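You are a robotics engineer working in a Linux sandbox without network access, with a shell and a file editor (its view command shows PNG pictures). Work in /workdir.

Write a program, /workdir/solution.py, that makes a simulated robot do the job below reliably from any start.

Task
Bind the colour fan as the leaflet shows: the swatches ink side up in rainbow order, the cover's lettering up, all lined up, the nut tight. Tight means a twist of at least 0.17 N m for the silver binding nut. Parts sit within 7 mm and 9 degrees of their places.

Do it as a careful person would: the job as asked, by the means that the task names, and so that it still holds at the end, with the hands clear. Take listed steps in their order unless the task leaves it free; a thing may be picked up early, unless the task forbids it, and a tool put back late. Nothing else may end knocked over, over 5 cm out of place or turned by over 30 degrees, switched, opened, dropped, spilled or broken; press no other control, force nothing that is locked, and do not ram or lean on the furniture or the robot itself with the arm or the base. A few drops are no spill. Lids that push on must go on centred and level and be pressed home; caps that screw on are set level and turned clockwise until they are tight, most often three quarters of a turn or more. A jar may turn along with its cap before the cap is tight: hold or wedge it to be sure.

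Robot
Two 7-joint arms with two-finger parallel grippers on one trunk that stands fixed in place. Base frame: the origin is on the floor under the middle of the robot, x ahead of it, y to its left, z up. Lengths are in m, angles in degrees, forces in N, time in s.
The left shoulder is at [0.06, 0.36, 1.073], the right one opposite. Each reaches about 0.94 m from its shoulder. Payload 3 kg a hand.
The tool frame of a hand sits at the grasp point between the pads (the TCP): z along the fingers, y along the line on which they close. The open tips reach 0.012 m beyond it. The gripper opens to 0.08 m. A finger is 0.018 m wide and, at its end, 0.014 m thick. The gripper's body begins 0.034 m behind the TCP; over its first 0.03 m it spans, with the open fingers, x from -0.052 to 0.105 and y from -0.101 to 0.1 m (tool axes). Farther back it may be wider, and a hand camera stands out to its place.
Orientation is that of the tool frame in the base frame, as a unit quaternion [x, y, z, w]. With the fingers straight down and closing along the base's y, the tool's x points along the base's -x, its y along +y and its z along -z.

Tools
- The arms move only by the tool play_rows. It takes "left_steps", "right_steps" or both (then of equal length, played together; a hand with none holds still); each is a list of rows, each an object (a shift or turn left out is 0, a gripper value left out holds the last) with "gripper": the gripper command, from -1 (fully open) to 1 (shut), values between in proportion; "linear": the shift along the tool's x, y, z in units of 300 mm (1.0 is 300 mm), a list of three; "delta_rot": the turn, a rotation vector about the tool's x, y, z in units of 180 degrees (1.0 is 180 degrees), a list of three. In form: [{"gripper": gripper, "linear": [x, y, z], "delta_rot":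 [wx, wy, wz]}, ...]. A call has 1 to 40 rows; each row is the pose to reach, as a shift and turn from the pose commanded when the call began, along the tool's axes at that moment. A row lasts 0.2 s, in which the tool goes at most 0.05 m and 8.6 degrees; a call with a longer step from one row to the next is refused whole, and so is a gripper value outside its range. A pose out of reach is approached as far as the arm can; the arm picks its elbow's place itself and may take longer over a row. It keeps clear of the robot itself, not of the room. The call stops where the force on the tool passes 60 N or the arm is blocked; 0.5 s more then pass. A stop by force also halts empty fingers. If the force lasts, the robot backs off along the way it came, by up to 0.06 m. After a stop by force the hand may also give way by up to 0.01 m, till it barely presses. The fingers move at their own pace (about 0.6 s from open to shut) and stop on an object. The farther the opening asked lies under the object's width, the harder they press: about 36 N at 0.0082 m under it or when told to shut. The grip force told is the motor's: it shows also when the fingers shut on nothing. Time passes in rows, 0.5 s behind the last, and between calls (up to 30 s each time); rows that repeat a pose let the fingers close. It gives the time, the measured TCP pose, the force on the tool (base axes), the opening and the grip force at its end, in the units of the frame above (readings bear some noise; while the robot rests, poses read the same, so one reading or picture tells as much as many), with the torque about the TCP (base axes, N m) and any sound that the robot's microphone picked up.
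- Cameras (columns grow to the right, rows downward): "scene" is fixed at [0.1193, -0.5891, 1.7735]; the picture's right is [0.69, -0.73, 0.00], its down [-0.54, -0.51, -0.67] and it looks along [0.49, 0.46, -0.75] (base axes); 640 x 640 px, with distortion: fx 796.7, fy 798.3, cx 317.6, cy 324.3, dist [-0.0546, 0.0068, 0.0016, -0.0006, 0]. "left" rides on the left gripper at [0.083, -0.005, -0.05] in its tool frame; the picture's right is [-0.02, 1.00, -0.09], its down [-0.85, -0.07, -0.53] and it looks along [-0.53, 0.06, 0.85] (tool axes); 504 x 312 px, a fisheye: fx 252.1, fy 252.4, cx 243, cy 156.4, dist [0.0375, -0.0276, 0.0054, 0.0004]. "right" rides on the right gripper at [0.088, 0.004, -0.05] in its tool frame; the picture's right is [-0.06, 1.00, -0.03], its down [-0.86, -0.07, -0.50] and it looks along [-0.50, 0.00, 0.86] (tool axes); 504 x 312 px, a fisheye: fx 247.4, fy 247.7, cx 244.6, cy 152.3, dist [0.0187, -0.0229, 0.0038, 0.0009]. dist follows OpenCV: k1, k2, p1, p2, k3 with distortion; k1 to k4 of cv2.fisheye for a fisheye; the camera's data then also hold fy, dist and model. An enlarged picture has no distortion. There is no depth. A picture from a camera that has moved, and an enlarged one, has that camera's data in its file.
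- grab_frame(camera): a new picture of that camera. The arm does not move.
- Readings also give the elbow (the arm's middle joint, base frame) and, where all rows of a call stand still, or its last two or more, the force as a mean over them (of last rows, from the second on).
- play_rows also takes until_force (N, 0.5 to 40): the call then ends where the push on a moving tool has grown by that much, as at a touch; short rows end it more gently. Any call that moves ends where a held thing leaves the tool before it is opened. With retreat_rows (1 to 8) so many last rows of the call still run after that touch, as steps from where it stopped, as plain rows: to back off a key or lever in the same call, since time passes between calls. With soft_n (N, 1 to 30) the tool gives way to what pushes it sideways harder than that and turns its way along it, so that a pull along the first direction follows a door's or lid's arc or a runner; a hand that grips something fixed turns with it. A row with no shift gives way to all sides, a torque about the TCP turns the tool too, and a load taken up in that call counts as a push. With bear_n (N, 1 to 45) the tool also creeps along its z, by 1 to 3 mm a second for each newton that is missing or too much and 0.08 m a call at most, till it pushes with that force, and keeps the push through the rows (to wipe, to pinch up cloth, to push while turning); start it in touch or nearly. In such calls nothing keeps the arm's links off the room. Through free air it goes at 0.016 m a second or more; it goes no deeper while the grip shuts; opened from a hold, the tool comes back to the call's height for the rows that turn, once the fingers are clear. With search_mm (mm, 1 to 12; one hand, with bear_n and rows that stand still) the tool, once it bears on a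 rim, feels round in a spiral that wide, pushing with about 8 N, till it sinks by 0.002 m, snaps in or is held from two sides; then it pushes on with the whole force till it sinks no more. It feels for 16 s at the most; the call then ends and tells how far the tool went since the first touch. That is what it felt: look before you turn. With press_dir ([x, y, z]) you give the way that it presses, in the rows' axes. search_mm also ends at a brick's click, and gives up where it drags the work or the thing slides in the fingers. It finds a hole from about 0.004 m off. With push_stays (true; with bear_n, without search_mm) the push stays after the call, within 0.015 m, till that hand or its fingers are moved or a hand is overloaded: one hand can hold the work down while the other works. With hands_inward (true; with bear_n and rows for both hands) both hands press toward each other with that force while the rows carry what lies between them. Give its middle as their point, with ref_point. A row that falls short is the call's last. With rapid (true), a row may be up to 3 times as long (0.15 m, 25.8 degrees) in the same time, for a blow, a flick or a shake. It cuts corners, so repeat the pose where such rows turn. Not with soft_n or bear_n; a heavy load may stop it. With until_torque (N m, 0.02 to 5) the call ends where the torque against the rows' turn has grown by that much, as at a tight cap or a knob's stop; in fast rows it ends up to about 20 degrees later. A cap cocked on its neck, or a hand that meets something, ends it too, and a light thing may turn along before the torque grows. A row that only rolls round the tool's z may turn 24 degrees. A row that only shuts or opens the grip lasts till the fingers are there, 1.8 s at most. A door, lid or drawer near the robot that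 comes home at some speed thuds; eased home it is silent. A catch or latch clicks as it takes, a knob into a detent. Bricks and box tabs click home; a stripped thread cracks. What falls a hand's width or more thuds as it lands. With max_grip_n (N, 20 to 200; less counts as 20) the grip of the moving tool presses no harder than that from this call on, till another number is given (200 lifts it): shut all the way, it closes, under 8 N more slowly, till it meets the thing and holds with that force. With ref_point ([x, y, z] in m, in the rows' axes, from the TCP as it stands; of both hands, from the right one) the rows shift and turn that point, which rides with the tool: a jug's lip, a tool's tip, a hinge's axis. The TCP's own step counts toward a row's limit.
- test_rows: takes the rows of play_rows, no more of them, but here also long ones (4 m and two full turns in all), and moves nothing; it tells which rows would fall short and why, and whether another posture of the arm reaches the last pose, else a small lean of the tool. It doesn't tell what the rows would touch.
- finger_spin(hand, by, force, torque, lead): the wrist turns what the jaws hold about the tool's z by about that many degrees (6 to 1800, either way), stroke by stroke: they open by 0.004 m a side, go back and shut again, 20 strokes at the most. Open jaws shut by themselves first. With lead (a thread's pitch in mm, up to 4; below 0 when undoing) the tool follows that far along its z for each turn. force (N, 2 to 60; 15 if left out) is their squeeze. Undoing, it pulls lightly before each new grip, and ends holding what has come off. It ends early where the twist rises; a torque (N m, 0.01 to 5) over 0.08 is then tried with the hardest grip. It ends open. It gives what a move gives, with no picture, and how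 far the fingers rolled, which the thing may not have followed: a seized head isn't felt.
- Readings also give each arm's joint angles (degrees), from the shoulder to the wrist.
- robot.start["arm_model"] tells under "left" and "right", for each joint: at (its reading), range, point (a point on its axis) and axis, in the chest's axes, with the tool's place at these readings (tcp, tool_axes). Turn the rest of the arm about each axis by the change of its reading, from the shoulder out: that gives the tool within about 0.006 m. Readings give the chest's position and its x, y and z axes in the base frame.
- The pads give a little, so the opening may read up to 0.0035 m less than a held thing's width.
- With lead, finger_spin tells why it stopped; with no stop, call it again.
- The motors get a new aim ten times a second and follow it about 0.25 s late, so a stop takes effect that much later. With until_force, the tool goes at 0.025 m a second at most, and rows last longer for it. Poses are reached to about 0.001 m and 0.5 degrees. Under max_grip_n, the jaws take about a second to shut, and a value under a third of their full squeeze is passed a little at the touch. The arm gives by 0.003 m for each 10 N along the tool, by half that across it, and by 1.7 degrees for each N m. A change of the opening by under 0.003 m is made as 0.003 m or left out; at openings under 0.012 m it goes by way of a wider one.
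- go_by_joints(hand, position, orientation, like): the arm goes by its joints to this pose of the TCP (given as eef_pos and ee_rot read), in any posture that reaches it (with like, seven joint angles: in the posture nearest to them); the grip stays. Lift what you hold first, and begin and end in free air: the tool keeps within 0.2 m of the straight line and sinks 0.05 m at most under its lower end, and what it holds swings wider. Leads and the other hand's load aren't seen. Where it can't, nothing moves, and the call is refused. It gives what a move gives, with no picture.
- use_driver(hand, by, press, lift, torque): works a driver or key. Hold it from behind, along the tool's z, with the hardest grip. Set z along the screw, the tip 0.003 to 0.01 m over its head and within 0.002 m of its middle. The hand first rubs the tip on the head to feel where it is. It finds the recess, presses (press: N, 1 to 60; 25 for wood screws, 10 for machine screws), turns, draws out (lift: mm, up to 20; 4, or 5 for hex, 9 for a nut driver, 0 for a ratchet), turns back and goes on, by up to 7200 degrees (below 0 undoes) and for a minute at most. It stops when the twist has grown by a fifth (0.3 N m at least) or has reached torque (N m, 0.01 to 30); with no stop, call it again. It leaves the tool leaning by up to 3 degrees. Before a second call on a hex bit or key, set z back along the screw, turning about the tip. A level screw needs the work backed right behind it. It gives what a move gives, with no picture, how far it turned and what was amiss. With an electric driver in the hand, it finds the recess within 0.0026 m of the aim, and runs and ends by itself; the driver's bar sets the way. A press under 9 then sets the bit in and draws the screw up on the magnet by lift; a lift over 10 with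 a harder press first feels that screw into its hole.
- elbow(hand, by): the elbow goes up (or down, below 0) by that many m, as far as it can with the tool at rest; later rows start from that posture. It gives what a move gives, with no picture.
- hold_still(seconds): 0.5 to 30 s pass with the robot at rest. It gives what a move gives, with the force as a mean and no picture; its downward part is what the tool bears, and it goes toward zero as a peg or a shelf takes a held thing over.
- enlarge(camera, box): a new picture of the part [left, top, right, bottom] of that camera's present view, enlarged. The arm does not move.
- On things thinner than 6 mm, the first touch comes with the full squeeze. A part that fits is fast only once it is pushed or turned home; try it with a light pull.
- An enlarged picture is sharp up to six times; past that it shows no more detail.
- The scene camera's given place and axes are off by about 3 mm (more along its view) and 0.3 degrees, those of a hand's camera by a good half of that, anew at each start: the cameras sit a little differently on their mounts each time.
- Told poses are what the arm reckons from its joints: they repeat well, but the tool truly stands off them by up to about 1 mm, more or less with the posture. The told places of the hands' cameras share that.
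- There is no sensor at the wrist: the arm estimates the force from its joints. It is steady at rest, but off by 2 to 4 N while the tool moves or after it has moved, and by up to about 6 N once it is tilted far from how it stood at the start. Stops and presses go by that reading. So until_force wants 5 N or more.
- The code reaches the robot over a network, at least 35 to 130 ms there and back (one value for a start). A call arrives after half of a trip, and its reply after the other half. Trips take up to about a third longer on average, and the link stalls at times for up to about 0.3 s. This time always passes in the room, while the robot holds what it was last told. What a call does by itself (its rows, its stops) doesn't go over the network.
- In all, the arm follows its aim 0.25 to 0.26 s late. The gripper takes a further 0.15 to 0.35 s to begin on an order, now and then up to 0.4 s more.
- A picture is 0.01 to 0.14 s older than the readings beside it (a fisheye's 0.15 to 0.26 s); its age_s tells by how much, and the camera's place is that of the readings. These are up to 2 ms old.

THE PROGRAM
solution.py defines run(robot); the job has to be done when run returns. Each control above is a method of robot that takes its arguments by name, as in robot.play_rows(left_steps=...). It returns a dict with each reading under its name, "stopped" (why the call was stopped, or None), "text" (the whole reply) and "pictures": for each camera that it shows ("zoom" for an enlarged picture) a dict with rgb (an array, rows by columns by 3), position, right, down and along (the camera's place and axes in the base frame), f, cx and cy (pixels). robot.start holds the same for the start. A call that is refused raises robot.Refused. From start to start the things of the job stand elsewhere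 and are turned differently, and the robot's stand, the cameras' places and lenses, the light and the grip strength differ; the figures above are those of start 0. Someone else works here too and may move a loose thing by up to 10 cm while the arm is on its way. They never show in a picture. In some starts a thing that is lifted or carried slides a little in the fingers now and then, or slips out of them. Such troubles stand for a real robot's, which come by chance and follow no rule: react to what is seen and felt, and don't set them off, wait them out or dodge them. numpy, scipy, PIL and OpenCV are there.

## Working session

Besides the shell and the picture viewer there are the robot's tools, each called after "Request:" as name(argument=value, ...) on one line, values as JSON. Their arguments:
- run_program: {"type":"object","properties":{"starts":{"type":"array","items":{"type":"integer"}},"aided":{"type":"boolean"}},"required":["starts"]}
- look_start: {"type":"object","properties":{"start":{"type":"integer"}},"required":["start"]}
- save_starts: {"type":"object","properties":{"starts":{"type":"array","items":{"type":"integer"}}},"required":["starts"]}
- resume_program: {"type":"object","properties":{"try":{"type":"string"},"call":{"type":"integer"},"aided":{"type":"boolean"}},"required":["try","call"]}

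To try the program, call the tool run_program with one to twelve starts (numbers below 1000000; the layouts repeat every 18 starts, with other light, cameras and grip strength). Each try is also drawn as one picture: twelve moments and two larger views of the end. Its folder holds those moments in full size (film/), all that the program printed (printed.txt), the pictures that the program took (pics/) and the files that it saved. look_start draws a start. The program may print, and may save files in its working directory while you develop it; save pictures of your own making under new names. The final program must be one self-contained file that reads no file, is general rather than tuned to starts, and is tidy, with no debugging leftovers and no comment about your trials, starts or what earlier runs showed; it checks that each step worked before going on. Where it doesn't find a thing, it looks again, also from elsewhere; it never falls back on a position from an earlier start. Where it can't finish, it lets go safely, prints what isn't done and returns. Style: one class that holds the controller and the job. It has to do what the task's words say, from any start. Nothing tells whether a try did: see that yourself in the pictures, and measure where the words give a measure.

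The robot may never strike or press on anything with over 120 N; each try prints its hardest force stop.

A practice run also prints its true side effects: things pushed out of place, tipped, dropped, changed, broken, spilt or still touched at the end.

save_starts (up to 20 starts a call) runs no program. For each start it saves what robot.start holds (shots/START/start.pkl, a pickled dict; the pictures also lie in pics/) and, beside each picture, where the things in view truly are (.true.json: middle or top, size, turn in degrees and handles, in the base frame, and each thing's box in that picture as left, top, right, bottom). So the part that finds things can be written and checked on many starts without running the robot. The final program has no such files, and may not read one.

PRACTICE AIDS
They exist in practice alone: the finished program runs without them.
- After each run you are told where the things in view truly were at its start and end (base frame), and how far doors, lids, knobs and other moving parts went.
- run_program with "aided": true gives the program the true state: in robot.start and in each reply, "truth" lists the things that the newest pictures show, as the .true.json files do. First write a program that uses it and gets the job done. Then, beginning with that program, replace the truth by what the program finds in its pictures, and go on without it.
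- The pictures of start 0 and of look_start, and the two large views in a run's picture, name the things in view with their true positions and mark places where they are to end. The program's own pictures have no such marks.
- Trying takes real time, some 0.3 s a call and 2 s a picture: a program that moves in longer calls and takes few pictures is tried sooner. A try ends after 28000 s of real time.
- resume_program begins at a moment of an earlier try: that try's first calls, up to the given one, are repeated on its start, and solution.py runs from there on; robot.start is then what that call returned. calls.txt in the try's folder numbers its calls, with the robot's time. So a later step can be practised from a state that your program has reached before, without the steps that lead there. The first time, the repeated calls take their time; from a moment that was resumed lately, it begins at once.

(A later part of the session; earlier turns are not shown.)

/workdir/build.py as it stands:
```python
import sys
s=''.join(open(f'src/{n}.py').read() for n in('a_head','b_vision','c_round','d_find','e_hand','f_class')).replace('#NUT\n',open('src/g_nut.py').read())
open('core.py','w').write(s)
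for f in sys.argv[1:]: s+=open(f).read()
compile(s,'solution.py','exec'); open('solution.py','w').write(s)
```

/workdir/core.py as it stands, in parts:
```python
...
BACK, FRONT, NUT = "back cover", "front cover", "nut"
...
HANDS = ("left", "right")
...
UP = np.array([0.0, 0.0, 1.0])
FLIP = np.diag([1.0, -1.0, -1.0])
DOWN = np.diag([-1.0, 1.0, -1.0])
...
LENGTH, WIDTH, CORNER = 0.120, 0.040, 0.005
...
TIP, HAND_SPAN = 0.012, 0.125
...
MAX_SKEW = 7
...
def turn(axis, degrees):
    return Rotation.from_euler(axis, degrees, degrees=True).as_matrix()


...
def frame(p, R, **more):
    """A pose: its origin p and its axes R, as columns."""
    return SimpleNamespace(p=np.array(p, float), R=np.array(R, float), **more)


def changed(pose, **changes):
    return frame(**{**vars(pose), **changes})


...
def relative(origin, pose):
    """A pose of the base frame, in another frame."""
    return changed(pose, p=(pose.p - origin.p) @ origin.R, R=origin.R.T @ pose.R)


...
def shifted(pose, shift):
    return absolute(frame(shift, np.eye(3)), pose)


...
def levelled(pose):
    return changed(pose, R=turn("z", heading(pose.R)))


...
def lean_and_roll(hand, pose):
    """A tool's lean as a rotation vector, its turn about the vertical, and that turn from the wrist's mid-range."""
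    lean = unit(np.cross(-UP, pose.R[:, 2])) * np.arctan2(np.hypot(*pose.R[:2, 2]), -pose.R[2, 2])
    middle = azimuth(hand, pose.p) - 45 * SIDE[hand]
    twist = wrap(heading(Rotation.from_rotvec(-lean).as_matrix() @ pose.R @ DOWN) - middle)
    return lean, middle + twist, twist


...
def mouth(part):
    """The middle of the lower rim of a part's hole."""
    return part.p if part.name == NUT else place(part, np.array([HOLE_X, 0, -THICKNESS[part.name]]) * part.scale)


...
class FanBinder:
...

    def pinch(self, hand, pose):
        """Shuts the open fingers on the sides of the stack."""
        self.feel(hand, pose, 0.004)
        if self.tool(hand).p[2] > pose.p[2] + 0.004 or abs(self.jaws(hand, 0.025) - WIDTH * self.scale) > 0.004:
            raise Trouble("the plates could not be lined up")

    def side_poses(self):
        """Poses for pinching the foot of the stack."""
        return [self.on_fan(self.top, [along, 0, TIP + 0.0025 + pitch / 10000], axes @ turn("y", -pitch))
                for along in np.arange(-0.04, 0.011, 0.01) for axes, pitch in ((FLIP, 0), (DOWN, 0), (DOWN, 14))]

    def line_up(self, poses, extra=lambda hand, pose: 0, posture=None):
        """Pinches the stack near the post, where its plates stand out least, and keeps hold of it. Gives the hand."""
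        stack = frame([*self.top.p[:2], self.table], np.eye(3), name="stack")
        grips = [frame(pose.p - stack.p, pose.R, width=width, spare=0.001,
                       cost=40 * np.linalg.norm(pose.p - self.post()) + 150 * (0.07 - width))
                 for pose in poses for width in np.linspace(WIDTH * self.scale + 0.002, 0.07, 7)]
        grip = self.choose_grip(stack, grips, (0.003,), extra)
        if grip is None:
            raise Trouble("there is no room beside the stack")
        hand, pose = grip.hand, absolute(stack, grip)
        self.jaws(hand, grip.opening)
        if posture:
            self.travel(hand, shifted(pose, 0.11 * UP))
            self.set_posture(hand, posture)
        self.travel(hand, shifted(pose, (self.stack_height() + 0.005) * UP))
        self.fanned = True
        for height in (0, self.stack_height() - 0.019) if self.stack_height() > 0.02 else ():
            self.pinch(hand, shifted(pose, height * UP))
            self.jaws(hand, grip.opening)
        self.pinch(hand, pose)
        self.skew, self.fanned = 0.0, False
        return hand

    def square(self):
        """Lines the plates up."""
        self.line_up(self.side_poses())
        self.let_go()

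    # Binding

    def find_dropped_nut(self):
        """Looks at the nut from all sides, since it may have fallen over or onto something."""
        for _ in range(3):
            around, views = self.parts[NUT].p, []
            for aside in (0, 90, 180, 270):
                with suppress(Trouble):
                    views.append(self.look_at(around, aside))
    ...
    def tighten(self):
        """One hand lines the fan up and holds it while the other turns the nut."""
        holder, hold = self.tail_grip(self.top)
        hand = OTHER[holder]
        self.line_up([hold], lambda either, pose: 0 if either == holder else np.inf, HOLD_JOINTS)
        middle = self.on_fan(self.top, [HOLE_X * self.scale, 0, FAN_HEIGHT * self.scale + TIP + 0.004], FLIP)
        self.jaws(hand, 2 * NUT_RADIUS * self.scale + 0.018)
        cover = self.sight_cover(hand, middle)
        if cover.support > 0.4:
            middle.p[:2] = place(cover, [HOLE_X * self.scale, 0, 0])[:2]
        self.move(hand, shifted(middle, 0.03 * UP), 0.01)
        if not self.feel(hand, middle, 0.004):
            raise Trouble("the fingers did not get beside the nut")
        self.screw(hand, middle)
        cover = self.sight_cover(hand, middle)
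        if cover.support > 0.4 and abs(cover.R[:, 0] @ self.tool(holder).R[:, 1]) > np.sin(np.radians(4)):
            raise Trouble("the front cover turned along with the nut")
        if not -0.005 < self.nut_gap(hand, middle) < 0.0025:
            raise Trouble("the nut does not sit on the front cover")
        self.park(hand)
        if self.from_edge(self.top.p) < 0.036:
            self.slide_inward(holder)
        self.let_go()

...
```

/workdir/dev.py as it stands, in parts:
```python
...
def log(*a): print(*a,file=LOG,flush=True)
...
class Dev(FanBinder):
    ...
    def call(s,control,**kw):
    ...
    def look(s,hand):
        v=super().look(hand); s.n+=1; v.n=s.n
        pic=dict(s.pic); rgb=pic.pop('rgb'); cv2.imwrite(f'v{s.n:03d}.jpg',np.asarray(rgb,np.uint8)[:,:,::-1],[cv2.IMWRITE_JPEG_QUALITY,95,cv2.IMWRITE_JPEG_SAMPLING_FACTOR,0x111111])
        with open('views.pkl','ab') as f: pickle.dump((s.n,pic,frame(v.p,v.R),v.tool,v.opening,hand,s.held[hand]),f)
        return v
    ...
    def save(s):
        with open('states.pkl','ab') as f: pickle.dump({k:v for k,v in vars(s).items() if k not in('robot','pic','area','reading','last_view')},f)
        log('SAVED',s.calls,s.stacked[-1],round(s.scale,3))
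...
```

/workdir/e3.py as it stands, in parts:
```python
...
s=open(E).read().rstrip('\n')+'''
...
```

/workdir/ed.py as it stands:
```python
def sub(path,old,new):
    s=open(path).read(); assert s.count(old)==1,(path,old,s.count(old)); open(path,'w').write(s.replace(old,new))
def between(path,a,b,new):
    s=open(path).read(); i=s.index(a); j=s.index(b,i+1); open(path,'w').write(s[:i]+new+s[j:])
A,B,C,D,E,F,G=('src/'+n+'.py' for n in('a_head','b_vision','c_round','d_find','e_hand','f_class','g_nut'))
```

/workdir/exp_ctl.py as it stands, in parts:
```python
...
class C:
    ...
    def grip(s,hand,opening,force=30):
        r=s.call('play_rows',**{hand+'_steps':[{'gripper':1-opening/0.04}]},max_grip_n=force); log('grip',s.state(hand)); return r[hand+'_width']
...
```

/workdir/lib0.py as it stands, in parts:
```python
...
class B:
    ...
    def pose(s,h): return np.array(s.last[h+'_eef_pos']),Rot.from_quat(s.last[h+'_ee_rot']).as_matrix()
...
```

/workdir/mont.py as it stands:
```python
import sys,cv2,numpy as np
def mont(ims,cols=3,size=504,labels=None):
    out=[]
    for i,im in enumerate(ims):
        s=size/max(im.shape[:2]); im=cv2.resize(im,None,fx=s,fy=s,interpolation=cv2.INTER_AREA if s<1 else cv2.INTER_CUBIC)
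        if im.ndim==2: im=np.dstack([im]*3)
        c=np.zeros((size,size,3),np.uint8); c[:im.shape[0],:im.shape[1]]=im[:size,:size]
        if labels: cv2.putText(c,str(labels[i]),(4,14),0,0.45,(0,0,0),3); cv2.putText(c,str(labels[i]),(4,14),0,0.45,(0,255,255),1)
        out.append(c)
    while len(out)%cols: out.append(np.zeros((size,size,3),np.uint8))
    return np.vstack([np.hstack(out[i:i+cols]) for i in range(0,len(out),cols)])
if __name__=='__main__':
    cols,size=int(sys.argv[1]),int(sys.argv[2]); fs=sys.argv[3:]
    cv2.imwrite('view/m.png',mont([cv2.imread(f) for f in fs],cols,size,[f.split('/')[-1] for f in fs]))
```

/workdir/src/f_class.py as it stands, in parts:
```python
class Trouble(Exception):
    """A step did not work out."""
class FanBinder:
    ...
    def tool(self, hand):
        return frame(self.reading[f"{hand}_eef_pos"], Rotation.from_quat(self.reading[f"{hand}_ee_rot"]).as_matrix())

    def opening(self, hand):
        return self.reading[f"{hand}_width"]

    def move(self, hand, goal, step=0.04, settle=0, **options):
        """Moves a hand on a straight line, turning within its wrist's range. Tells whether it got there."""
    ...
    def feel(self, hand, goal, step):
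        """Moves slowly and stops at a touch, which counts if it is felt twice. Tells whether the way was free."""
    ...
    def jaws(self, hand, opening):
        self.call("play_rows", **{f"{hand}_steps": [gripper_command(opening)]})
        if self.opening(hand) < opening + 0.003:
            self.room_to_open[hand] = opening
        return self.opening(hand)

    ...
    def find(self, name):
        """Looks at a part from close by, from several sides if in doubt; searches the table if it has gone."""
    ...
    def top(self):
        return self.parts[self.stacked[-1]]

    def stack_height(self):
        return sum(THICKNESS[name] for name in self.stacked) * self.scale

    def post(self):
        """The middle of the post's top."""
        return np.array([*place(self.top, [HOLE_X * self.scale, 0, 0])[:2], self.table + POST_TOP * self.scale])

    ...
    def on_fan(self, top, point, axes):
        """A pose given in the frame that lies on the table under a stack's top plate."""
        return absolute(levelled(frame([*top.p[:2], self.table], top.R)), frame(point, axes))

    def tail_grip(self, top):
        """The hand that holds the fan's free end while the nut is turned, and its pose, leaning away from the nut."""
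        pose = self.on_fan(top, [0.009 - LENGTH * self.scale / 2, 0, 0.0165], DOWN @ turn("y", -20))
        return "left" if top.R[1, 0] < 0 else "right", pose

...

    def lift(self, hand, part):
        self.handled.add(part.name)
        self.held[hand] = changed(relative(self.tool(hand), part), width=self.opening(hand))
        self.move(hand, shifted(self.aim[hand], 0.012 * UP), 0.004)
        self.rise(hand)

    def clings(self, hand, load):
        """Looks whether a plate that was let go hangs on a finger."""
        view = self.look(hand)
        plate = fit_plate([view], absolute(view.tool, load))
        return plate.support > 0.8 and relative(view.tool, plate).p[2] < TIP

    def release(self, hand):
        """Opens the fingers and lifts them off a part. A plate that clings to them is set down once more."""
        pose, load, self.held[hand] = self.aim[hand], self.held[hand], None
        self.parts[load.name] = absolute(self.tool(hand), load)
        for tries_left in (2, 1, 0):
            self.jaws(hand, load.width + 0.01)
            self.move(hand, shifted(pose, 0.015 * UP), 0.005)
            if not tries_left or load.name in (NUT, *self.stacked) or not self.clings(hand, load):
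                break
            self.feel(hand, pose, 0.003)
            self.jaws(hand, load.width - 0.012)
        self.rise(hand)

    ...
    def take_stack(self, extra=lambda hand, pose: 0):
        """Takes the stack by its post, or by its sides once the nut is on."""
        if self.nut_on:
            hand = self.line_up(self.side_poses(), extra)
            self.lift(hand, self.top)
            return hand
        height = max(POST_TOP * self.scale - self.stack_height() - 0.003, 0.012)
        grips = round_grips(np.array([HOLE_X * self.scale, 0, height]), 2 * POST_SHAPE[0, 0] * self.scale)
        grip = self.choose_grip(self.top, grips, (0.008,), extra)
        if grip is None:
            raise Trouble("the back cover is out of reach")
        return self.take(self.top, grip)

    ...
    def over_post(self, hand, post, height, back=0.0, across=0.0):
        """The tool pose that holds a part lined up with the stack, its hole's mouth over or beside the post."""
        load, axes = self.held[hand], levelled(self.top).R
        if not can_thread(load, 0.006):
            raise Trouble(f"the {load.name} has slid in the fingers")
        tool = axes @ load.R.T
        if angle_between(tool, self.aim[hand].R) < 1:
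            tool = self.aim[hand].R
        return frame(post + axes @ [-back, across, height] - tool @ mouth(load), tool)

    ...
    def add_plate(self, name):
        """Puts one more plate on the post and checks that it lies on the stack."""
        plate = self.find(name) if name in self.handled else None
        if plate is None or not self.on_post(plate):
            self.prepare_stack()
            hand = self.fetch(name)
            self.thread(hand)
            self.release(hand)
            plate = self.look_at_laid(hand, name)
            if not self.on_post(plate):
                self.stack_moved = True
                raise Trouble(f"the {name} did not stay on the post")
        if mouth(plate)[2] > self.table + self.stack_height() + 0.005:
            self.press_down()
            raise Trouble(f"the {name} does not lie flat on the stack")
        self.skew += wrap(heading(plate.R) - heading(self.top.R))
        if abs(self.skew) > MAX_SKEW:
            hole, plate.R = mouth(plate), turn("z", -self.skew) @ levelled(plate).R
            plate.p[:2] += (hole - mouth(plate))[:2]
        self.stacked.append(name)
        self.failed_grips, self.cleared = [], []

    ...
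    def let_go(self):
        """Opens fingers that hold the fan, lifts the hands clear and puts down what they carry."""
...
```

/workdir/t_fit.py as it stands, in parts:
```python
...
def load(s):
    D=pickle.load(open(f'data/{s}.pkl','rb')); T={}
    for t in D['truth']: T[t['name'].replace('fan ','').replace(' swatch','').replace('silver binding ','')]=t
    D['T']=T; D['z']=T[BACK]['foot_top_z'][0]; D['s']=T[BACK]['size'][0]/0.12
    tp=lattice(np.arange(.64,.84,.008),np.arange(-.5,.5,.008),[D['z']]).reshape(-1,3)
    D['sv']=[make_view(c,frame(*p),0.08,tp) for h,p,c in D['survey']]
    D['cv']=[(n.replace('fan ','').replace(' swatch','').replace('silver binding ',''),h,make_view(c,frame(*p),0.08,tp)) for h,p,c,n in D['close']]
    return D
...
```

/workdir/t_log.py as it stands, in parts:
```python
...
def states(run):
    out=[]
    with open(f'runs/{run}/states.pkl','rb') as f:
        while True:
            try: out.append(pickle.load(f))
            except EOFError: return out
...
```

View /workdir/view/m.png

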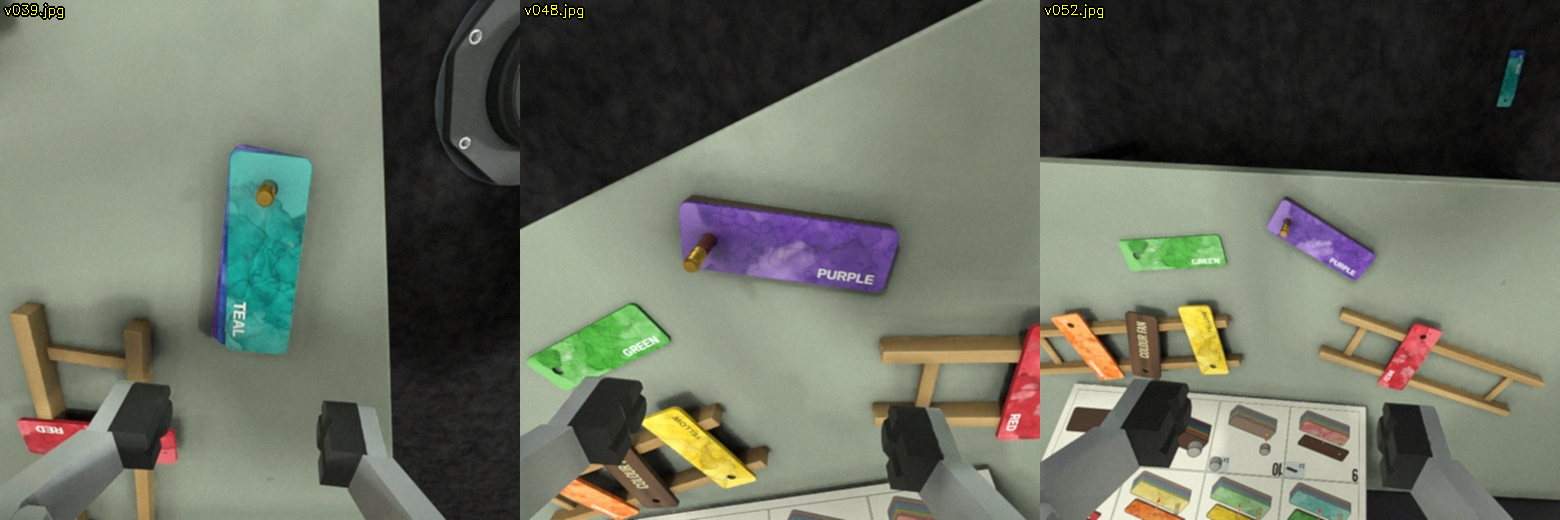

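```bash
cd /workdir && sed -n 150,156p runs/053_start170/calls.txt | cut -c1-150; cat > x_cling.py <<'E'

def run(robot):
    d=Dev(robot); Dev.t0=1e6; h='left'; d.table=0.738
    def st(tag):
        d.T={}; d.call('grab_frame',camera=h); t=d.tool(h)
        print(tag,d.opening(h),[(n,np.round(relative(t,frame(d.T[n]['centre'],np.eye(3))).p*1e3).tolist(),d.T[n]['yaw'],d.T[n]['tilt']) for n in (BACK,'purple','blue','teal') if n in d.T]); d.look(h)
    st('begin')
    d.jaws(h,0.048); st('half'); d.jaws(h,0.076); st('open')
    d.move(h,shifted(d.aim[h],0.008*UP),0.004); st('up8')
    d.move(h,shifted(d.aim[h],0.04*UP),0.02); st('up48')
E
python3 build.py dev.py x_cling.py
```

```text
150 223.9 s play_rows
151 225.7 s play_rows
152 227.4 s play_rows
153 228.8 s play_rows
154 229.9 s play_rows
155 231.3 s play_rows
156 235.0 s play_rows
```

Request:
resume_program(try="053_start170", call=153, aided=true)

```text
start 170: the program ran to its end; ended at 234 s after 14 calls; force stops 0; side effects: sf blue is still touched; picture: runs/054_start170/film.png
truly, at the start (base frame, m): fan back cover middle [0.635, 0.196, 0.76], turned -35.0 degrees; purple swatch middle [0.802, 0.298, 0.755], turned 168.0 degrees; blue swatch middle [0.763, 0.153, 0.755], turned 157.0 degrees; teal swatch middle [0.825, 0.369, 0.755], turned 165.0 degrees; green swatch middle [0.83, -0.269, 0.755], turned -168.0 degrees; yellow swatch middle [0.783, -0.042, 0.755], turned -171.0 degrees; orange swatch middle [0.815, -0.196, 0.755], turned 16.0 degrees; red swatch middle [0.779, 0.218, 0.755], turned -11.0 degrees; fan front cover middle [0.803, -0.123, 0.755], turned 172.0 degrees; silver binding nut middle [0.64, -0.315, 0.747], turned 98.0 degrees; drying rack middle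 [0.813, -0.155, 0.746], turned -79.0 degrees
truly, at the end (base frame, m): fan back cover middle [0.627, 0.092, 0.76], turned 67.0 degrees; purple swatch middle [0.628, 0.092, 0.748], turned 67.0 degrees; blue swatch middle [0.623, 0.094, 0.799], turned 75.0 degrees; teal swatch middle [0.624, 0.093, 0.802], turned 72.0 degrees; green swatch middle [0.83, -0.269, 0.755], turned -168.0 degrees; yellow swatch middle [0.783, -0.042, 0.755], turned -171.0 degrees; orange swatch middle [0.815, -0.196, 0.755], turned 16.0 degrees; red swatch middle [0.779, 0.218, 0.755], turned -11.0 degrees; fan front cover middle [0.803, -0.123, 0.755], turned 172.0 degrees; silver binding nut middle [0.64, -0.315, 0.747], turned 98.0 degrees; drying rack middle [0.797, 0.258, 0.746], turned -106.0 degrees; drying rack middle [0.813, -0.155, 0.746], turned -79.0 degrees; colour fan leaflet middle [1.0, -0.032, 0.876], turned -89.0 degrees
begin 0.038 [('back cover', [9.0, -1.0, -8.0], 72.0, 0), ('purple', [12.0, -1.0, 4.0], 73.0, 0), ('blue', [11.0, -1.0, 1.0], 73.0, 0), ('teal', [10.0, -1.0, -2.0], 72.0, 0)]
half 0.048 [('back cover', [10.0, -2.0, -8.0], 70.0, 0), ('purple', [13.0, -2.0, 4.0], 71.0, 0), ('blue', [11.0, -5.0, -0.0], 74.0, 3), ('teal', [10.0, -4.0, -3.0], 72.0, 3)]
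open 0.076 [('back cover', [9.0, -15.0, -8.0], 67.0, 0), ('purple', [12.0, -15.0, 4.0], 67.0, 0), ('blue', [12.0, -19.0, 1.0], 75.0, 0), ('teal', [11.0, -18.0, -2.0], 72.0, 0)]
up8 0.076 [('back cover', [11.0, -15.0, -0.0], 67.0, 0), ('purple', [14.0, -14.0, 11.0], 67.0, 0), ('blue', [12.0, -19.0, 1.0], 75.0, 0), ('teal', [10.0, -18.0, -2.0], 72.0, 0)]
up48 0.076 [('back cover', [21.0, -15.0, 39.0], 67.0, 0), ('purple', [24.0, -14.0, 51.0], 67.0, 0), ('blue', [12.0, -19.0, 1.0], 75.0, 0), ('teal', [11.0, -18.0, -1.0], 72.0, 0)]
```

```bash
cd /workdir && python3 - <<'E'
import cv2,numpy as np
from mont import mont
ims=[cv2.imread(f'runs/054_start170/v00{k}.jpg') for k in(1,3,5)]
h,w=ims[0].shape[:2]; print(h,w)
cv2.imwrite('view/m.png',mont([ims[2],ims[2][int(h*.66):,int(w*.08):int(w*.42)],ims[2][int(h*.66):,int(w*.64):int(w*.98)]],3,560))
E
```

```text
504 504
```

View /workdir/view/m.png

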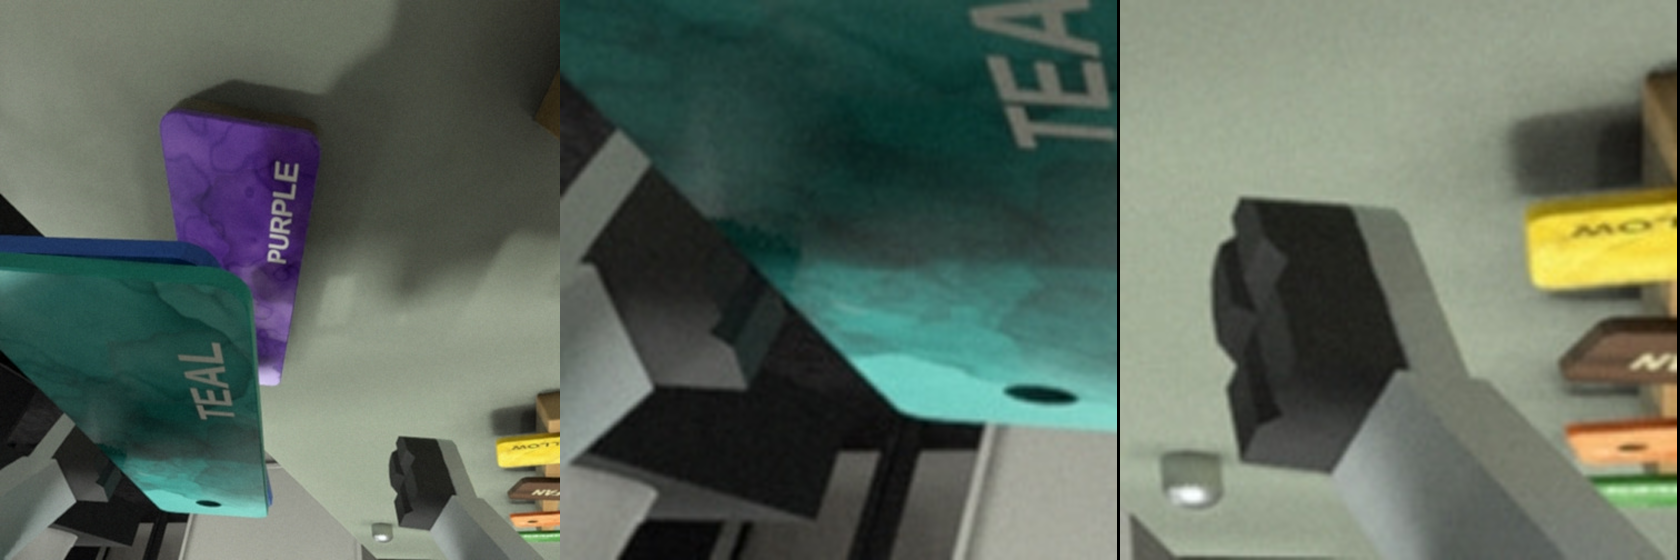

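```bash
cd /workdir && cat > x_cling.py <<'E'

def run(robot):
    d=Dev(robot); Dev.t0=1e6; h='left'; d.table=0.7385
    base=d.tool(h); yaw=turn('z',lean_and_roll(h,base)[1])
    def off():
        d.T={}; d.call('grab_frame',camera='scene'); d.call('grab_frame',camera=h); t=d.tool(h)
        return max((round(relative(t,frame(d.T[n]['centre'],np.eye(3))).p[1]*1e3) for n in ('purple','blue','teal') if n in d.T),key=abs,default=99)
    def trial(tag):
        d.jaws(h,0.05); o=[off()]; at=d.aim[h]
        if abs(o[0])>3:
            d.feel(h,shifted(at,-0.002*UP),0.001); d.jaws(h,0.062); o.append(off())
            if abs(o[1]-o[0])>3:
                d.jaws(h,0.025); d.jaws(h,0.05); o.append(off())
        print(tag,o,end='; ')
    trial('first')
    for pitch in (14,0,6,20):
        for dz in np.arange(0,0.0031,0.0005):
            d.move(h,frame([*base.p[:2],d.table+TIP+0.0025+pitch/1e4+dz],yaw@DOWN@turn('y',-pitch)),0.002,settle=1)
            w=d.jaws(h,0.025); trial(f'{pitch}/{1e3*(d.tool(h).p[2]-d.table):.1f}/{w*1e3:.1f}')
        print()
E
python3 build.py dev.py x_cling.py
```

```text
(no output)
```

Request:
resume_program(try="053_start170", call=153, aided=true)

```text
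start 170: the program ran to its end; ended at 358 s after 199 calls; force stops 0; side effects: the hand isn't clear of sf purple; picture: runs/055_start170/film.png
truly, at the start (base frame, m): fan back cover middle [0.635, 0.196, 0.76], turned -35.0 degrees; purple swatch middle [0.802, 0.298, 0.755], turned 168.0 degrees; blue swatch middle [0.763, 0.153, 0.755], turned 157.0 degrees; teal swatch middle [0.825, 0.369, 0.755], turned 165.0 degrees; green swatch middle [0.83, -0.269, 0.755], turned -168.0 degrees; yellow swatch middle [0.783, -0.042, 0.755], turned -171.0 degrees; orange swatch middle [0.815, -0.196, 0.755], turned 16.0 degrees; red swatch middle [0.779, 0.218, 0.755], turned -11.0 degrees; fan front cover middle [0.803, -0.123, 0.755], turned 172.0 degrees; silver binding nut middle [0.64, -0.315, 0.747], turned 98.0 degrees; drying rack middle [0.813, -0.155, 0.746], turned -79.0 degrees
truly, at the end (base frame, m): fan back cover middle [0.641, 0.09, 0.76], turned 75.0 degrees; purple swatch middle [0.641, 0.09, 0.748], turned 75.0 degrees; blue swatch middle [0.64, 0.091, 0.751], turned 76.0 degrees; teal swatch middle [0.641, 0.09, 0.754], turned 74.0 degrees; green swatch middle [0.83, -0.269, 0.755], turned -168.0 degrees; yellow swatch middle [0.783, -0.042, 0.755], turned -171.0 degrees; orange swatch middle [0.815, -0.196, 0.755], turned 16.0 degrees; red swatch middle [0.779, 0.218, 0.755], turned -11.0 degrees; fan front cover middle [0.803, -0.123, 0.755], turned 172.0 degrees; silver binding nut middle [0.64, -0.315, 0.747], turned 98.0 degrees; drying rack middle [0.797, 0.258, 0.746], turned -106.0 degrees; drying rack middle [0.813, -0.155, 0.746], turned -79.0 degrees; colour fan leaflet middle [1.0, -0.032, 0.876],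 turned -89.0 degrees
first [-6, -10, 0]; 14/15.3/38.0 [2]; 14/16.5/37.8 [-6, -11, -7]; 14/16.4/38.4 [-6, -11, -1]; 14/17.2/38.2 [-1]; 14/18.5/38.0 [-1]; 14/18.4/38.0 [-1]; 14/18.4/38.0 [5, 5]; 
0/15.0/38.2 [6, 6]; 0/14.8/38.4 [6, 6]; 0/15.1/39.8 [-7, -6]; 0/16.2/39.0 [-2]; 0/16.1/38.8 [-2]; 0/17.3/38.8 [5, 2]; 0/17.1/38.6 [-1]; 
6/15.3/38.4 [-1]; 6/15.3/38.4 [-1]; 6/16.2/38.4 [-1]; 6/16.1/38.4 [-1]; 6/17.2/38.4 [-1]; 6/17.2/38.2 [-1]; 6/18.0/38.2 [-7, -12, -6]; 
20/16.5/37.6 [0]; 20/16.4/37.6 [0]; 20/17.4/37.6 [6, 5]; 20/17.7/39.0 [-2]; 20/18.6/38.8 [-1]; 20/19.1/39.2 [-2]; 20/19.9/39.0 [-2];
```

```bash
cd /workdir && python3 - <<'E'
from ed import *
between(G,'''    def pinch(self''','''    def side_poses''','''    def pinch(self, hand, pose, squeeze):
        """Closes the open fingers on the sides of the stack, to so much under its width."""
        width = WIDTH * self.scale
        self.feel(hand, pose, 0.004)
        if self.tool(hand).p[2] > pose.p[2] + 0.004 or abs(self.jaws(hand, width - squeeze) - width) > 0.004:
            raise Trouble("the plates could not be lined up")

''')
sub(G,'''        """Pinches the stack near the post, where its plates stand out least, and keeps hold of it. Gives the hand."""
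''','''        """Pinches the stack near the post, where its plates stand out least. Gives the hand.

        The fingers squeeze and keep hold only once the nut is on, as a squeezed swatch may cling to a pad.
        """
''')
between(G,'''        for height in (0, self.stack_height() - 0.019)''','''        self.skew, self.fanned = 0.0''','''        for height in (0, self.stack_height() - 0.019) if self.stack_height() > 0.02 else (0,):
            self.pinch(hand, shifted(pose, height * UP), -0.001)
            self.jaws(hand, grip.opening)
        if self.nut_on:
            self.pinch(hand, pose, 0.015)
''')
sub(G,'''        self.line_up(self.side_poses())
        self.let_go()
''','''        self.line_up(self.side_poses())
        self.let_go()
        self.find(self.top.name)
''')
sub(G,'''"""Lines the plates up."""''','''"""Lines the plates up and looks how the stack lies then."""''')
E
cat > x_cling.py <<'E'

def run(robot):
    d=Dev(robot); Dev.t0=1e6; h='left'; d.table=0.7385
    base=d.tool(h); yaw=turn('z',lean_and_roll(h,base)[1]); k=0
    def off():
        d.T={}; d.call('grab_frame',camera='scene'); d.call('grab_frame',camera=h); t=d.tool(h)
        ys=[d.T[n]['yaw'] for n in (BACK,'purple','blue','teal') if n in d.T]
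        return max((round(relative(t,frame(d.T[n]['centre'],np.eye(3))).p[1]*1e3) for n in ('purple','blue','teal') if n in d.T),key=abs,default=99),int(max(ys)-min(ys))
    for pitch in (14,14,0,6,20):
        for dz in np.arange(0,0.0031,0.0005):
            k+=1
            d.move(h,frame(np.array([*base.p[:2],d.table+TIP+0.0025+pitch/1e4+dz])+0.002*(-1)**k*base.R[:,1],yaw@DOWN@turn('y',-pitch)),0.002,settle=1)
            w=d.jaws(h,0.04*0.954+0.001); g=d.reading['left_grasp_force']; d.jaws(h,0.056); print(f'{pitch}/{1e3*(d.tool(h).p[2]-d.table):.1f}/{w*1e3:.1f}/{g:.0f}',*off(),end='; ')
        print()
E
python3 build.py dev.py x_cling.py
```

```text
(no output)
```

Request:
resume_program(try="053_start170", call=152, aided=true)

```text
start 170: the program ran to its end; ended at 354 s after 175 calls; force stops 0; side effects: the hand isn't clear of sf back; picture: runs/056_start170/film.png
truly, at the start (base frame, m): fan back cover middle [0.635, 0.196, 0.76], turned -35.0 degrees; purple swatch middle [0.802, 0.298, 0.755], turned 168.0 degrees; blue swatch middle [0.763, 0.153, 0.755], turned 157.0 degrees; teal swatch middle [0.825, 0.369, 0.755], turned 165.0 degrees; green swatch middle [0.83, -0.269, 0.755], turned -168.0 degrees; yellow swatch middle [0.783, -0.042, 0.755], turned -171.0 degrees; orange swatch middle [0.815, -0.196, 0.755], turned 16.0 degrees; red swatch middle [0.779, 0.218, 0.755], turned -11.0 degrees; fan front cover middle [0.803, -0.123, 0.755], turned 172.0 degrees; silver binding nut middle [0.64, -0.315, 0.747], turned 98.0 degrees; drying rack middle [0.813, -0.155, 0.746], turned -79.0 degrees
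truly, at the end (base frame, m): fan back cover middle [0.644, 0.1, 0.76], turned 68.0 degrees; purple swatch middle [0.644, 0.101, 0.748], turned 69.0 degrees; blue swatch middle [0.644, 0.101, 0.751], turned 68.0 degrees; teal swatch middle [0.644, 0.101, 0.754], turned 68.0 degrees; green swatch middle [0.83, -0.269, 0.755], turned -168.0 degrees; yellow swatch middle [0.783, -0.042, 0.755], turned -171.0 degrees; orange swatch middle [0.815, -0.196, 0.755], turned 16.0 degrees; red swatch middle [0.779, 0.218, 0.755], turned -11.0 degrees; fan front cover middle [0.803, -0.123, 0.755], turned 172.0 degrees; silver binding nut middle [0.64, -0.315, 0.747], turned 98.0 degrees; drying rack middle [0.797, 0.258, 0.746], turned -106.0 degrees; drying rack middle [0.813, -0.155, 0.746], turned -79.0 degrees; colour fan leaflet middle [1.0, -0.032, 0.876], turned -89.0 degrees
14/16.1/38.8/0 -9 7; 14/16.1/38.8/0 1 2; 14/17.0/39.0/0 1 1; 14/17.3/39.0/0 -1 2; 14/18.2/39.0/0 0 2; 14/18.6/39.0/0 0 1; 14/18.7/39.0/0 1 0; 
14/16.3/39.0/0 1 1; 14/16.5/39.0/0 -1 1; 14/17.5/39.0/0 1 0; 14/17.5/39.0/0 1 1; 14/17.5/39.0/0 1 1; 14/18.9/39.2/0 1 1; 14/19.5/39.2/0 1 2; 
0/14.7/39.2/1 3 2; 0/15.0/39.2/0 -1 2; 0/15.5/39.2/0 -1 2; 0/15.9/39.2/0 1 2; 0/16.6/39.2/0 -4 3; 0/17.0/39.2/0 0 1; 0/17.9/39.2/0 9 5; 
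6/14.9/39.2/0 -1 4; 6/16.1/39.2/0 0 2; 6/16.1/39.2/0 -1 2; 6/16.2/39.2/1 1 2; 6/17.3/39.2/0 0 2; 6/17.4/39.2/0 1 2; 6/17.8/39.2/0 1 1; 
20/16.6/39.2/0 0 1; 20/16.8/39.2/0 -1 0; 20/17.9/39.2/0 1 2; 20/17.9/39.2/0 1 1; 20/18.1/39.2/0 -1 1; 20/18.7/39.2/0 1 1; 20/19.7/39.2/0 1 1;
```

```bash
cd /workdir && cat > x_cling.py <<'E'

def run(robot):
    d=Dev(robot); Dev.t0=1e6; h='left'; d.table=0.7385
    base=d.tool(h); yaw=turn('z',lean_and_roll(h,base)[1]); k=0; rng=np.random.default_rng(1)
    def off():
        d.T={}; d.call('grab_frame',camera=h); t=d.tool(h)
        ys=[d.T[n]['yaw'] for n in (BACK,'purple','blue','teal') if n in d.T]
        return max((round(relative(t,frame(d.T[n]['centre'],np.eye(3))).p[1]*1e3) for n in ('purple','blue','teal') if n in d.T),key=abs,default=99),int(max(ys)-min(ys))
    def go(pitch,z,y): d.move(h,frame(np.array([*base.p[:2],d.table+TIP+z+pitch/1e4])+y*base.R[:,1]+0.008*(yaw@DOWN)[:,0],yaw@DOWN@turn('y',-pitch)),0.004)
    for pitch,n in ((22,30),(28,30),(14,16)):
        print(pitch,end=': ')
        for _ in range(n):
            k+=1
            go(pitch,0.011,0.005*(-1)**k); d.jaws(h,0.040); d.jaws(h,0.06)
            go(pitch,0.002+0.003*rng.random(),0); a=off()[1]
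            d.jaws(h,0.04*0.954+0.001); d.jaws(h,0.06); print(a,*off(),sep='/',end=' ')
        print()
E
python3 build.py dev.py x_cling.py
```

```text
(no output)
```

Request:
resume_program(try="053_start170", call=152, aided=true)

```text
start 170: the program ran to its end; ended at 760 s after 608 calls; force stops 0; side effects: the hand isn't clear of sf back; picture: runs/057_start170/film.png
truly, at the start (base frame, m): fan back cover middle [0.635, 0.196, 0.76], turned -35.0 degrees; purple swatch middle [0.802, 0.298, 0.755], turned 168.0 degrees; blue swatch middle [0.763, 0.153, 0.755], turned 157.0 degrees; teal swatch middle [0.825, 0.369, 0.755], turned 165.0 degrees; green swatch middle [0.83, -0.269, 0.755], turned -168.0 degrees; yellow swatch middle [0.783, -0.042, 0.755], turned -171.0 degrees; orange swatch middle [0.815, -0.196, 0.755], turned 16.0 degrees; red swatch middle [0.779, 0.218, 0.755], turned -11.0 degrees; fan front cover middle [0.803, -0.123, 0.755], turned 172.0 degrees; silver binding nut middle [0.64, -0.315, 0.747], turned 98.0 degrees; drying rack middle [0.813, -0.155, 0.746], turned -79.0 degrees
truly, at the end (base frame, m): fan back cover middle [0.617, 0.038, 0.76], turned 63.0 degrees; purple swatch middle [0.617, 0.037, 0.748], turned 63.0 degrees; blue swatch middle [0.617, 0.037, 0.751], turned 63.0 degrees; teal swatch middle [0.616, 0.038, 0.754], turned 62.0 degrees; green swatch middle [0.83, -0.269, 0.755], turned -168.0 degrees; yellow swatch middle [0.783, -0.042, 0.755], turned -171.0 degrees; orange swatch middle [0.815, -0.196, 0.755], turned 16.0 degrees; red swatch middle [0.779, 0.218, 0.755], turned -11.0 degrees; fan front cover middle [0.803, -0.123, 0.755], turned 172.0 degrees;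 silver binding nut middle [0.64, -0.315, 0.747], turned 98.0 degrees; drying rack middle [0.797, 0.258, 0.746], turned -106.0 degrees; drying rack middle [0.813, -0.155, 0.746], turned -79.0 degrees; colour fan leaflet middle [1.0, -0.032, 0.876], turned -89.0 degrees
22: 5/-1/1 5/0/1 4/1/1 4/-1/1 3/-9/4 8/0/1 4/0/1 4/-9/2 4/-2/3 9/1/1 4/0/1 3/1/1 5/1/1 1/0/1 5/11/7 3/-2/2 2/2/0 6/1/2 2/1/1 2/-1/1 4/0/1 2/1/1 3/1/1 8/2/1 7/0/0 3/0/1 3/1/1 4/-7/1 4/0/1 6/2/1 
28: 3/2/0 4/2/0 3/2/0 3/1/1 3/1/0 4/1/1 2/2/0 5/2/1 3/2/1 5/2/1 3/2/0 2/1/1 2/-6/4 6/0/1 4/0/1 1/-2/2 2/-1/1 4/-1/0 4/-2/0 9/0/1 5/0/1 6/2/1 3/2/0 2/1/1 3/1/1 1/1/1 3/1/0 4/2/0 3/1/0 4/1/1 
14: 8/-2/1 2/-1/1 4/-2/1 2/-2/0 3/-1/0 3/-1/1 2/6/2 4/0/1 7/-1/0 3/-7/5 3/-2/1 3/-3/0 3/-12/7 5/-6/1 3/-7/1 2/-6/1
```

```bash
cd /workdir && python3 - <<'E'
from ed import *
between(G,'''    def pinch(self''','''        stack = frame([*self.top.p[:2]''','''    def pinch(self, hand, pose):
        """Shuts the open fingers on the sides of the stack."""
        self.feel(hand, pose, 0.004)
        if self.tool(hand).p[2] > pose.p[2] + 0.004 or abs(self.jaws(hand, 0.025) - WIDTH * self.scale) > 0.004:
            raise Trouble("the plates could not be lined up")

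    def side_poses(self):
        """Poses for pinching the stack. Without the nut only the tips touch it, as a pad's ribs may catch a swatch."""
        height = TIP + (0.0025 if self.nut_on else self.stack_height() - 0.006)
        leans = [(FLIP, 0), (DOWN, 0)] + [(DOWN, 14)] * self.nut_on
        return [self.on_fan(self.lined_up(), [along, 0, height + pitch / 10000], axes @ turn("y", -pitch))
                for along in np.arange(-0.04, 0.031, 0.01) for axes, pitch in leans]

    def line_up(self, poses, extra=lambda hand, pose: 0, posture=None):
        """Pinches the stack near the post, where its plates stand out least, and keeps hold of it. Gives the hand."""
''')
between(G,'''        for height in (0, self.stack_height() - 0.019)''','''    # Binding''','''        for height in (0, self.stack_height() - 0.019) if self.nut_on else ():
            self.pinch(hand, shifted(pose, height * UP))
            self.jaws(hand, grip.opening)
        self.pinch(hand, pose)
        self.parts[self.top.name] = self.lined_up()
        self.skew, self.fanned = 0.0, False
        return hand

    def square(self):
        """Lines the plates up."""
        hand = self.line_up(self.side_poses())
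        self.hold(hand, self.top)
        self.release(hand)

''')
sub(G,'''self.tail_grip(self.top)''','''self.tail_grip(self.lined_up())''')
sub(F,'''    def lift(self, hand, part):
        self.handled.add(part.name)
        self.held[hand] = changed(relative(self.tool(hand), part), width=self.opening(hand))
''','''    def hold(self, hand, part):
        self.handled.add(part.name)
        self.held[hand] = changed(relative(self.tool(hand), part), width=self.opening(hand))

    def lift(self, hand, part):
        self.hold(hand, part)
''')
sub(F,'''        for tries_left in (2, 1, 0):''','''        for tries_left in reversed(range(5)):''')
sub(F,'''load.name in (NUT, *self.stacked) or not self.clings''','''self.nut_on or load.width < 0.8 * WIDTH or not self.clings''')
sub(F,'''relative(view.tool, plate).p[2] < TIP
''','''relative(view.tool, plate).p[2] < load.p[2] + 0.008
''')
sub(F,'''    def stack_height(self):''','''    def lined_up(self):
        """The top plate's pose if it lay in line with the back cover."""
        turned = changed(self.top, R=turn("z", -self.skew) @ levelled(self.top).R)
        return shifted(turned, (mouth(self.top) - mouth(turned)) * [1, 1, 0])

    def stack_height(self):''')
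sub(F,'''self.held[hand], levelled(self.top).R''','''self.held[hand], self.lined_up().R''')
sub(F,'''        if abs(self.skew) > MAX_SKEW:
            hole, plate.R = mouth(plate), turn("z", -self.skew) @ levelled(plate).R
            plate.p[:2] += (hole - mouth(plate))[:2]
''','')
E
grep -n "skew" src/*.py | cut -c1-150
# accumulated skew estimate vs. the raw headings in earlier runs
python3 - <<'E'
from t_log import *
import glob
for d in sorted(glob.glob('runs/05[23]_start*')):
    r=d[5:]; print(r,[round(s['skew'],1) for s in states(r)[2:10]], open(d+'/log.txt').read().count('SQUARE'))
E
```

```text
src/f_class.py:30:        self.skew = 0.0
src/f_class.py:334:        turned = changed(self.top, R=turn("z", -self.skew) @ levelled(self.top).R)
src/f_class.py:780:        if self.fanned or abs(self.skew) > MAX_SKEW:
src/f_class.py:833:        self.skew += wrap(heading(plate.R) - heading(self.top.R))
src/g_nut.py:35:        self.skew, self.fanned = 0.0, False
052_start149 [0.8, -4.2, -3.6, -3.7, -1.8, -2.0, -1.8, -2.1] 0
052_start150 [-0.1, -0.1, -0.5, -0.8, -0.9, -0.4, -0.5, -0.9] 0
052_start151 [-0.2, -1.8, -2.3, -2.4, -3.0, -3.2, -3.2, -3.2] 0
052_start152 [1.5, 1.6, 1.0, 1.2, 5.5, 4.2, 4.7, 5.4] 0
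052_start153 [-0.2, -0.2] 0
052_start154 [0.1, 0.2, 0.1, 0.0, -1.6, -1.6, -1.6, -1.1] 0
052_start155 [-0.2, -0.1, 0.7, 0.7, -0.7, -0.4, 0.1, 0.3] 0
052_start156 [-0.1, -0.3, -0.4, -0.6, -0.7, -0.7, -0.6, -0.9] 0
052_start157 [1.6, 1.4, 1.4, 1.0, 0.5, 0.5, 0.5] 0
052_start158 [0.3, -0.1, -0.2, -0.1, -0.1, 0.3, 0.1, 0.4] 0
052_start159 [-1.1, -1.8, -2.8, -2.8, -2.3, 1.4, 1.5, 1.3] 0
052_start160 [-0.1, -0.1, -0.9, -1.3, 0.3, -0.8, 0.9, 0.9] 0
053_start153 [0.1, -0.2, -0.5, -0.5, -0.9, -1.3, -1.1, -0.9] 0
053_start157 [0.3, 0.2, -0.1, -0.5, -0.8, 1.2, 0.7, 0.5] 0
053_start161 [-0.1, 0.1, 0.3, -0.3, -0.1, -0.0, -0.1, -0.2] 0
053_start162 [0.4, 0.4, 1.7, 1.5, 1.3, 2.0, 2.3, 2.3] 0
053_start163 [0.2, 0.0, -0.3, -0.4, -0.6, -0.3, -0.4, -1.5] 0
053_start164 [-1.2, -1.2, -1.2, -1.3, -0.9, -0.7, -1.8, -2.0] 0
053_start165 [-0.2, -0.2, -0.1, -0.9, -3.2, -2.8, -2.8, -2.5] 0
053_start166 [0.3, 0.5, 0.5, 0.7, 0.4, 0.9, 0.9, 0.6] 0
053_start167 [0.8, -0.1, 0.7, 0.5, -0.1, 1.3, 1.5, 1.0] 0
053_start168 [-1.8, -3.6, -3.8, -3.8, -3.6, -2.1, -2.2, -2.2] 0
053_start169 [-0.1, -0.4, -0.5, -0.8, -1.2, -1.3, -1.7, -2.0] 0
053_start170 [0.9, 6.7, 7.2, 0.0, 0.0, 0.0] 1
```

```bash
cd /workdir && python3 - <<'E'
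from t_log import *
import glob,re
out=[]
for d in sorted(glob.glob('runs/*/states.pkl')):
    r=d.split('/')[1]; L=open(f'runs/{r}/log.txt').read(); m=re.search(r'REL nut \S+ cover (\S+)',L)
    st=[s for s in states(r) if s['stacked'][-1]==FRONT and 'skew' in s]
    if m and st and 'SQUARE' not in L: out.append((round(st[0]['skew'],1),float(m[1])))
print(len(out),sorted(out))
print([(d.split('/')[1],open(d).read().count('SQUARE')) for d in sorted(glob.glob('runs/*/log.txt')) if 'SQUARE' in open(d).read()])
E
```

```text
48 [(-6.9, -5.0), (-5.2, -6.0), (-4.1, -2.0), (-3.5, -2.0), (-3.3, -3.0), (-3.2, -4.0), (-3.0, -2.0), (-2.5, -3.0), (-2.2, -2.0), (-2.1, -1.0), (-2.0, -1.0), (-2.0, -1.0), (-1.8, -2.0), (-1.8, 0.0), (-1.5, -2.0), (-1.5, 0.0), (-1.3, 0.0), (-1.1, -1.0), (-0.9, -1.0), (-0.9, 0.0), (-0.9, 0.0), (-0.9, 1.0), (-0.7, -3.0), (-0.4, -16.0), (-0.4, 0.0), (-0.2, 0.0), (-0.2, 2.0), (-0.1, -1.0), (-0.1, -1.0), (-0.1, 0.0), (0.1, -2.0), (0.3, -1.0), (0.3, -1.0), (0.3, 1.0), (0.4, 0.0), (0.5, 2.0), (0.6, 0.0), (0.7, 1.0), (0.9, 1.0), (1.0, 4.0), (1.2, -1.0), (1.3, 1.0), (1.6, 1.0), (1.6, 1.0), (2.3, 4.0), (3.4, 4.0), (4.0, 1.0), (5.4, 5.0)]
[('026_start15', 8), ('027_start15', 8), ('037_start62', 1), ('053_start170', 1)]
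```

```bash
cd /workdir && grep -l "cover -16" runs/*/log.txt; python3 - <<'E'
from ed import *
between(F,'''    def lined_up(self):''','''    def stack_height(self):''','')
sub(F,'''self.held[hand], self.lined_up().R''','''self.held[hand], levelled(self.top).R''')
sub(F,'''self.side_poses(), extra''','''self.side_poses(self.top), extra''')
sub(G,'''self.tail_grip(self.lined_up())''','''self.tail_grip(self.top)''')
sub(G,'''def side_poses(self):''','''def side_poses(self, top):''')
sub(G,'''self.on_fan(self.lined_up(), ''','''self.on_fan(top, ''')
sub(G,'''        self.parts[self.top.name] = self.lined_up()
''','')
sub(G,'''        """Lines the plates up."""
        hand = self.line_up(self.side_poses())
        self.hold(hand, self.top)
''','''        """Turns the plates about the post into line with the back cover."""
        turned = changed(self.top, R=turn("z", -self.skew) @ levelled(self.top).R)
        in_line = shifted(turned, (mouth(self.top) - mouth(turned)) * [1, 1, 0])
        hand = self.line_up(self.side_poses(in_line))
        self.hold(hand, in_line)
''')
E
cat > x_skew.py <<'E'

class Skewed(Dev):
    def thread(s,hand):
        super().thread(hand); n=len(s.stacked)
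        if n in (1,3,4,6,8):
            a={1:10,3:-12,4:18,6:-9,8:11}[n]; c=s.post(); t=s.aim[hand]; R=turn('z',a)
            s.move(hand,shifted(t,0.002*UP)); s.move(hand,frame(c+R@(t.p-c)+0.002*UP,R@t.R),0.002); log('SKEWED',a)
    def square(s):
        super().square(); s.T={}
        for h in HANDS: s.call('grab_frame',camera=h)
        log('YAWS',[s.T[n]['yaw'] for n in s.stacked if n in s.T])
def run(robot):
    d=Skewed(robot); Dev.t0+=200
    try: d.run()
    except Exception: log('CRASH',traceback.format_exc()); d.save()
    log('END',d.reading['clock'],d.stacked)
E
python3 build.py dev.py x_skew.py
```

```text
runs/038_start50/log.txt
```

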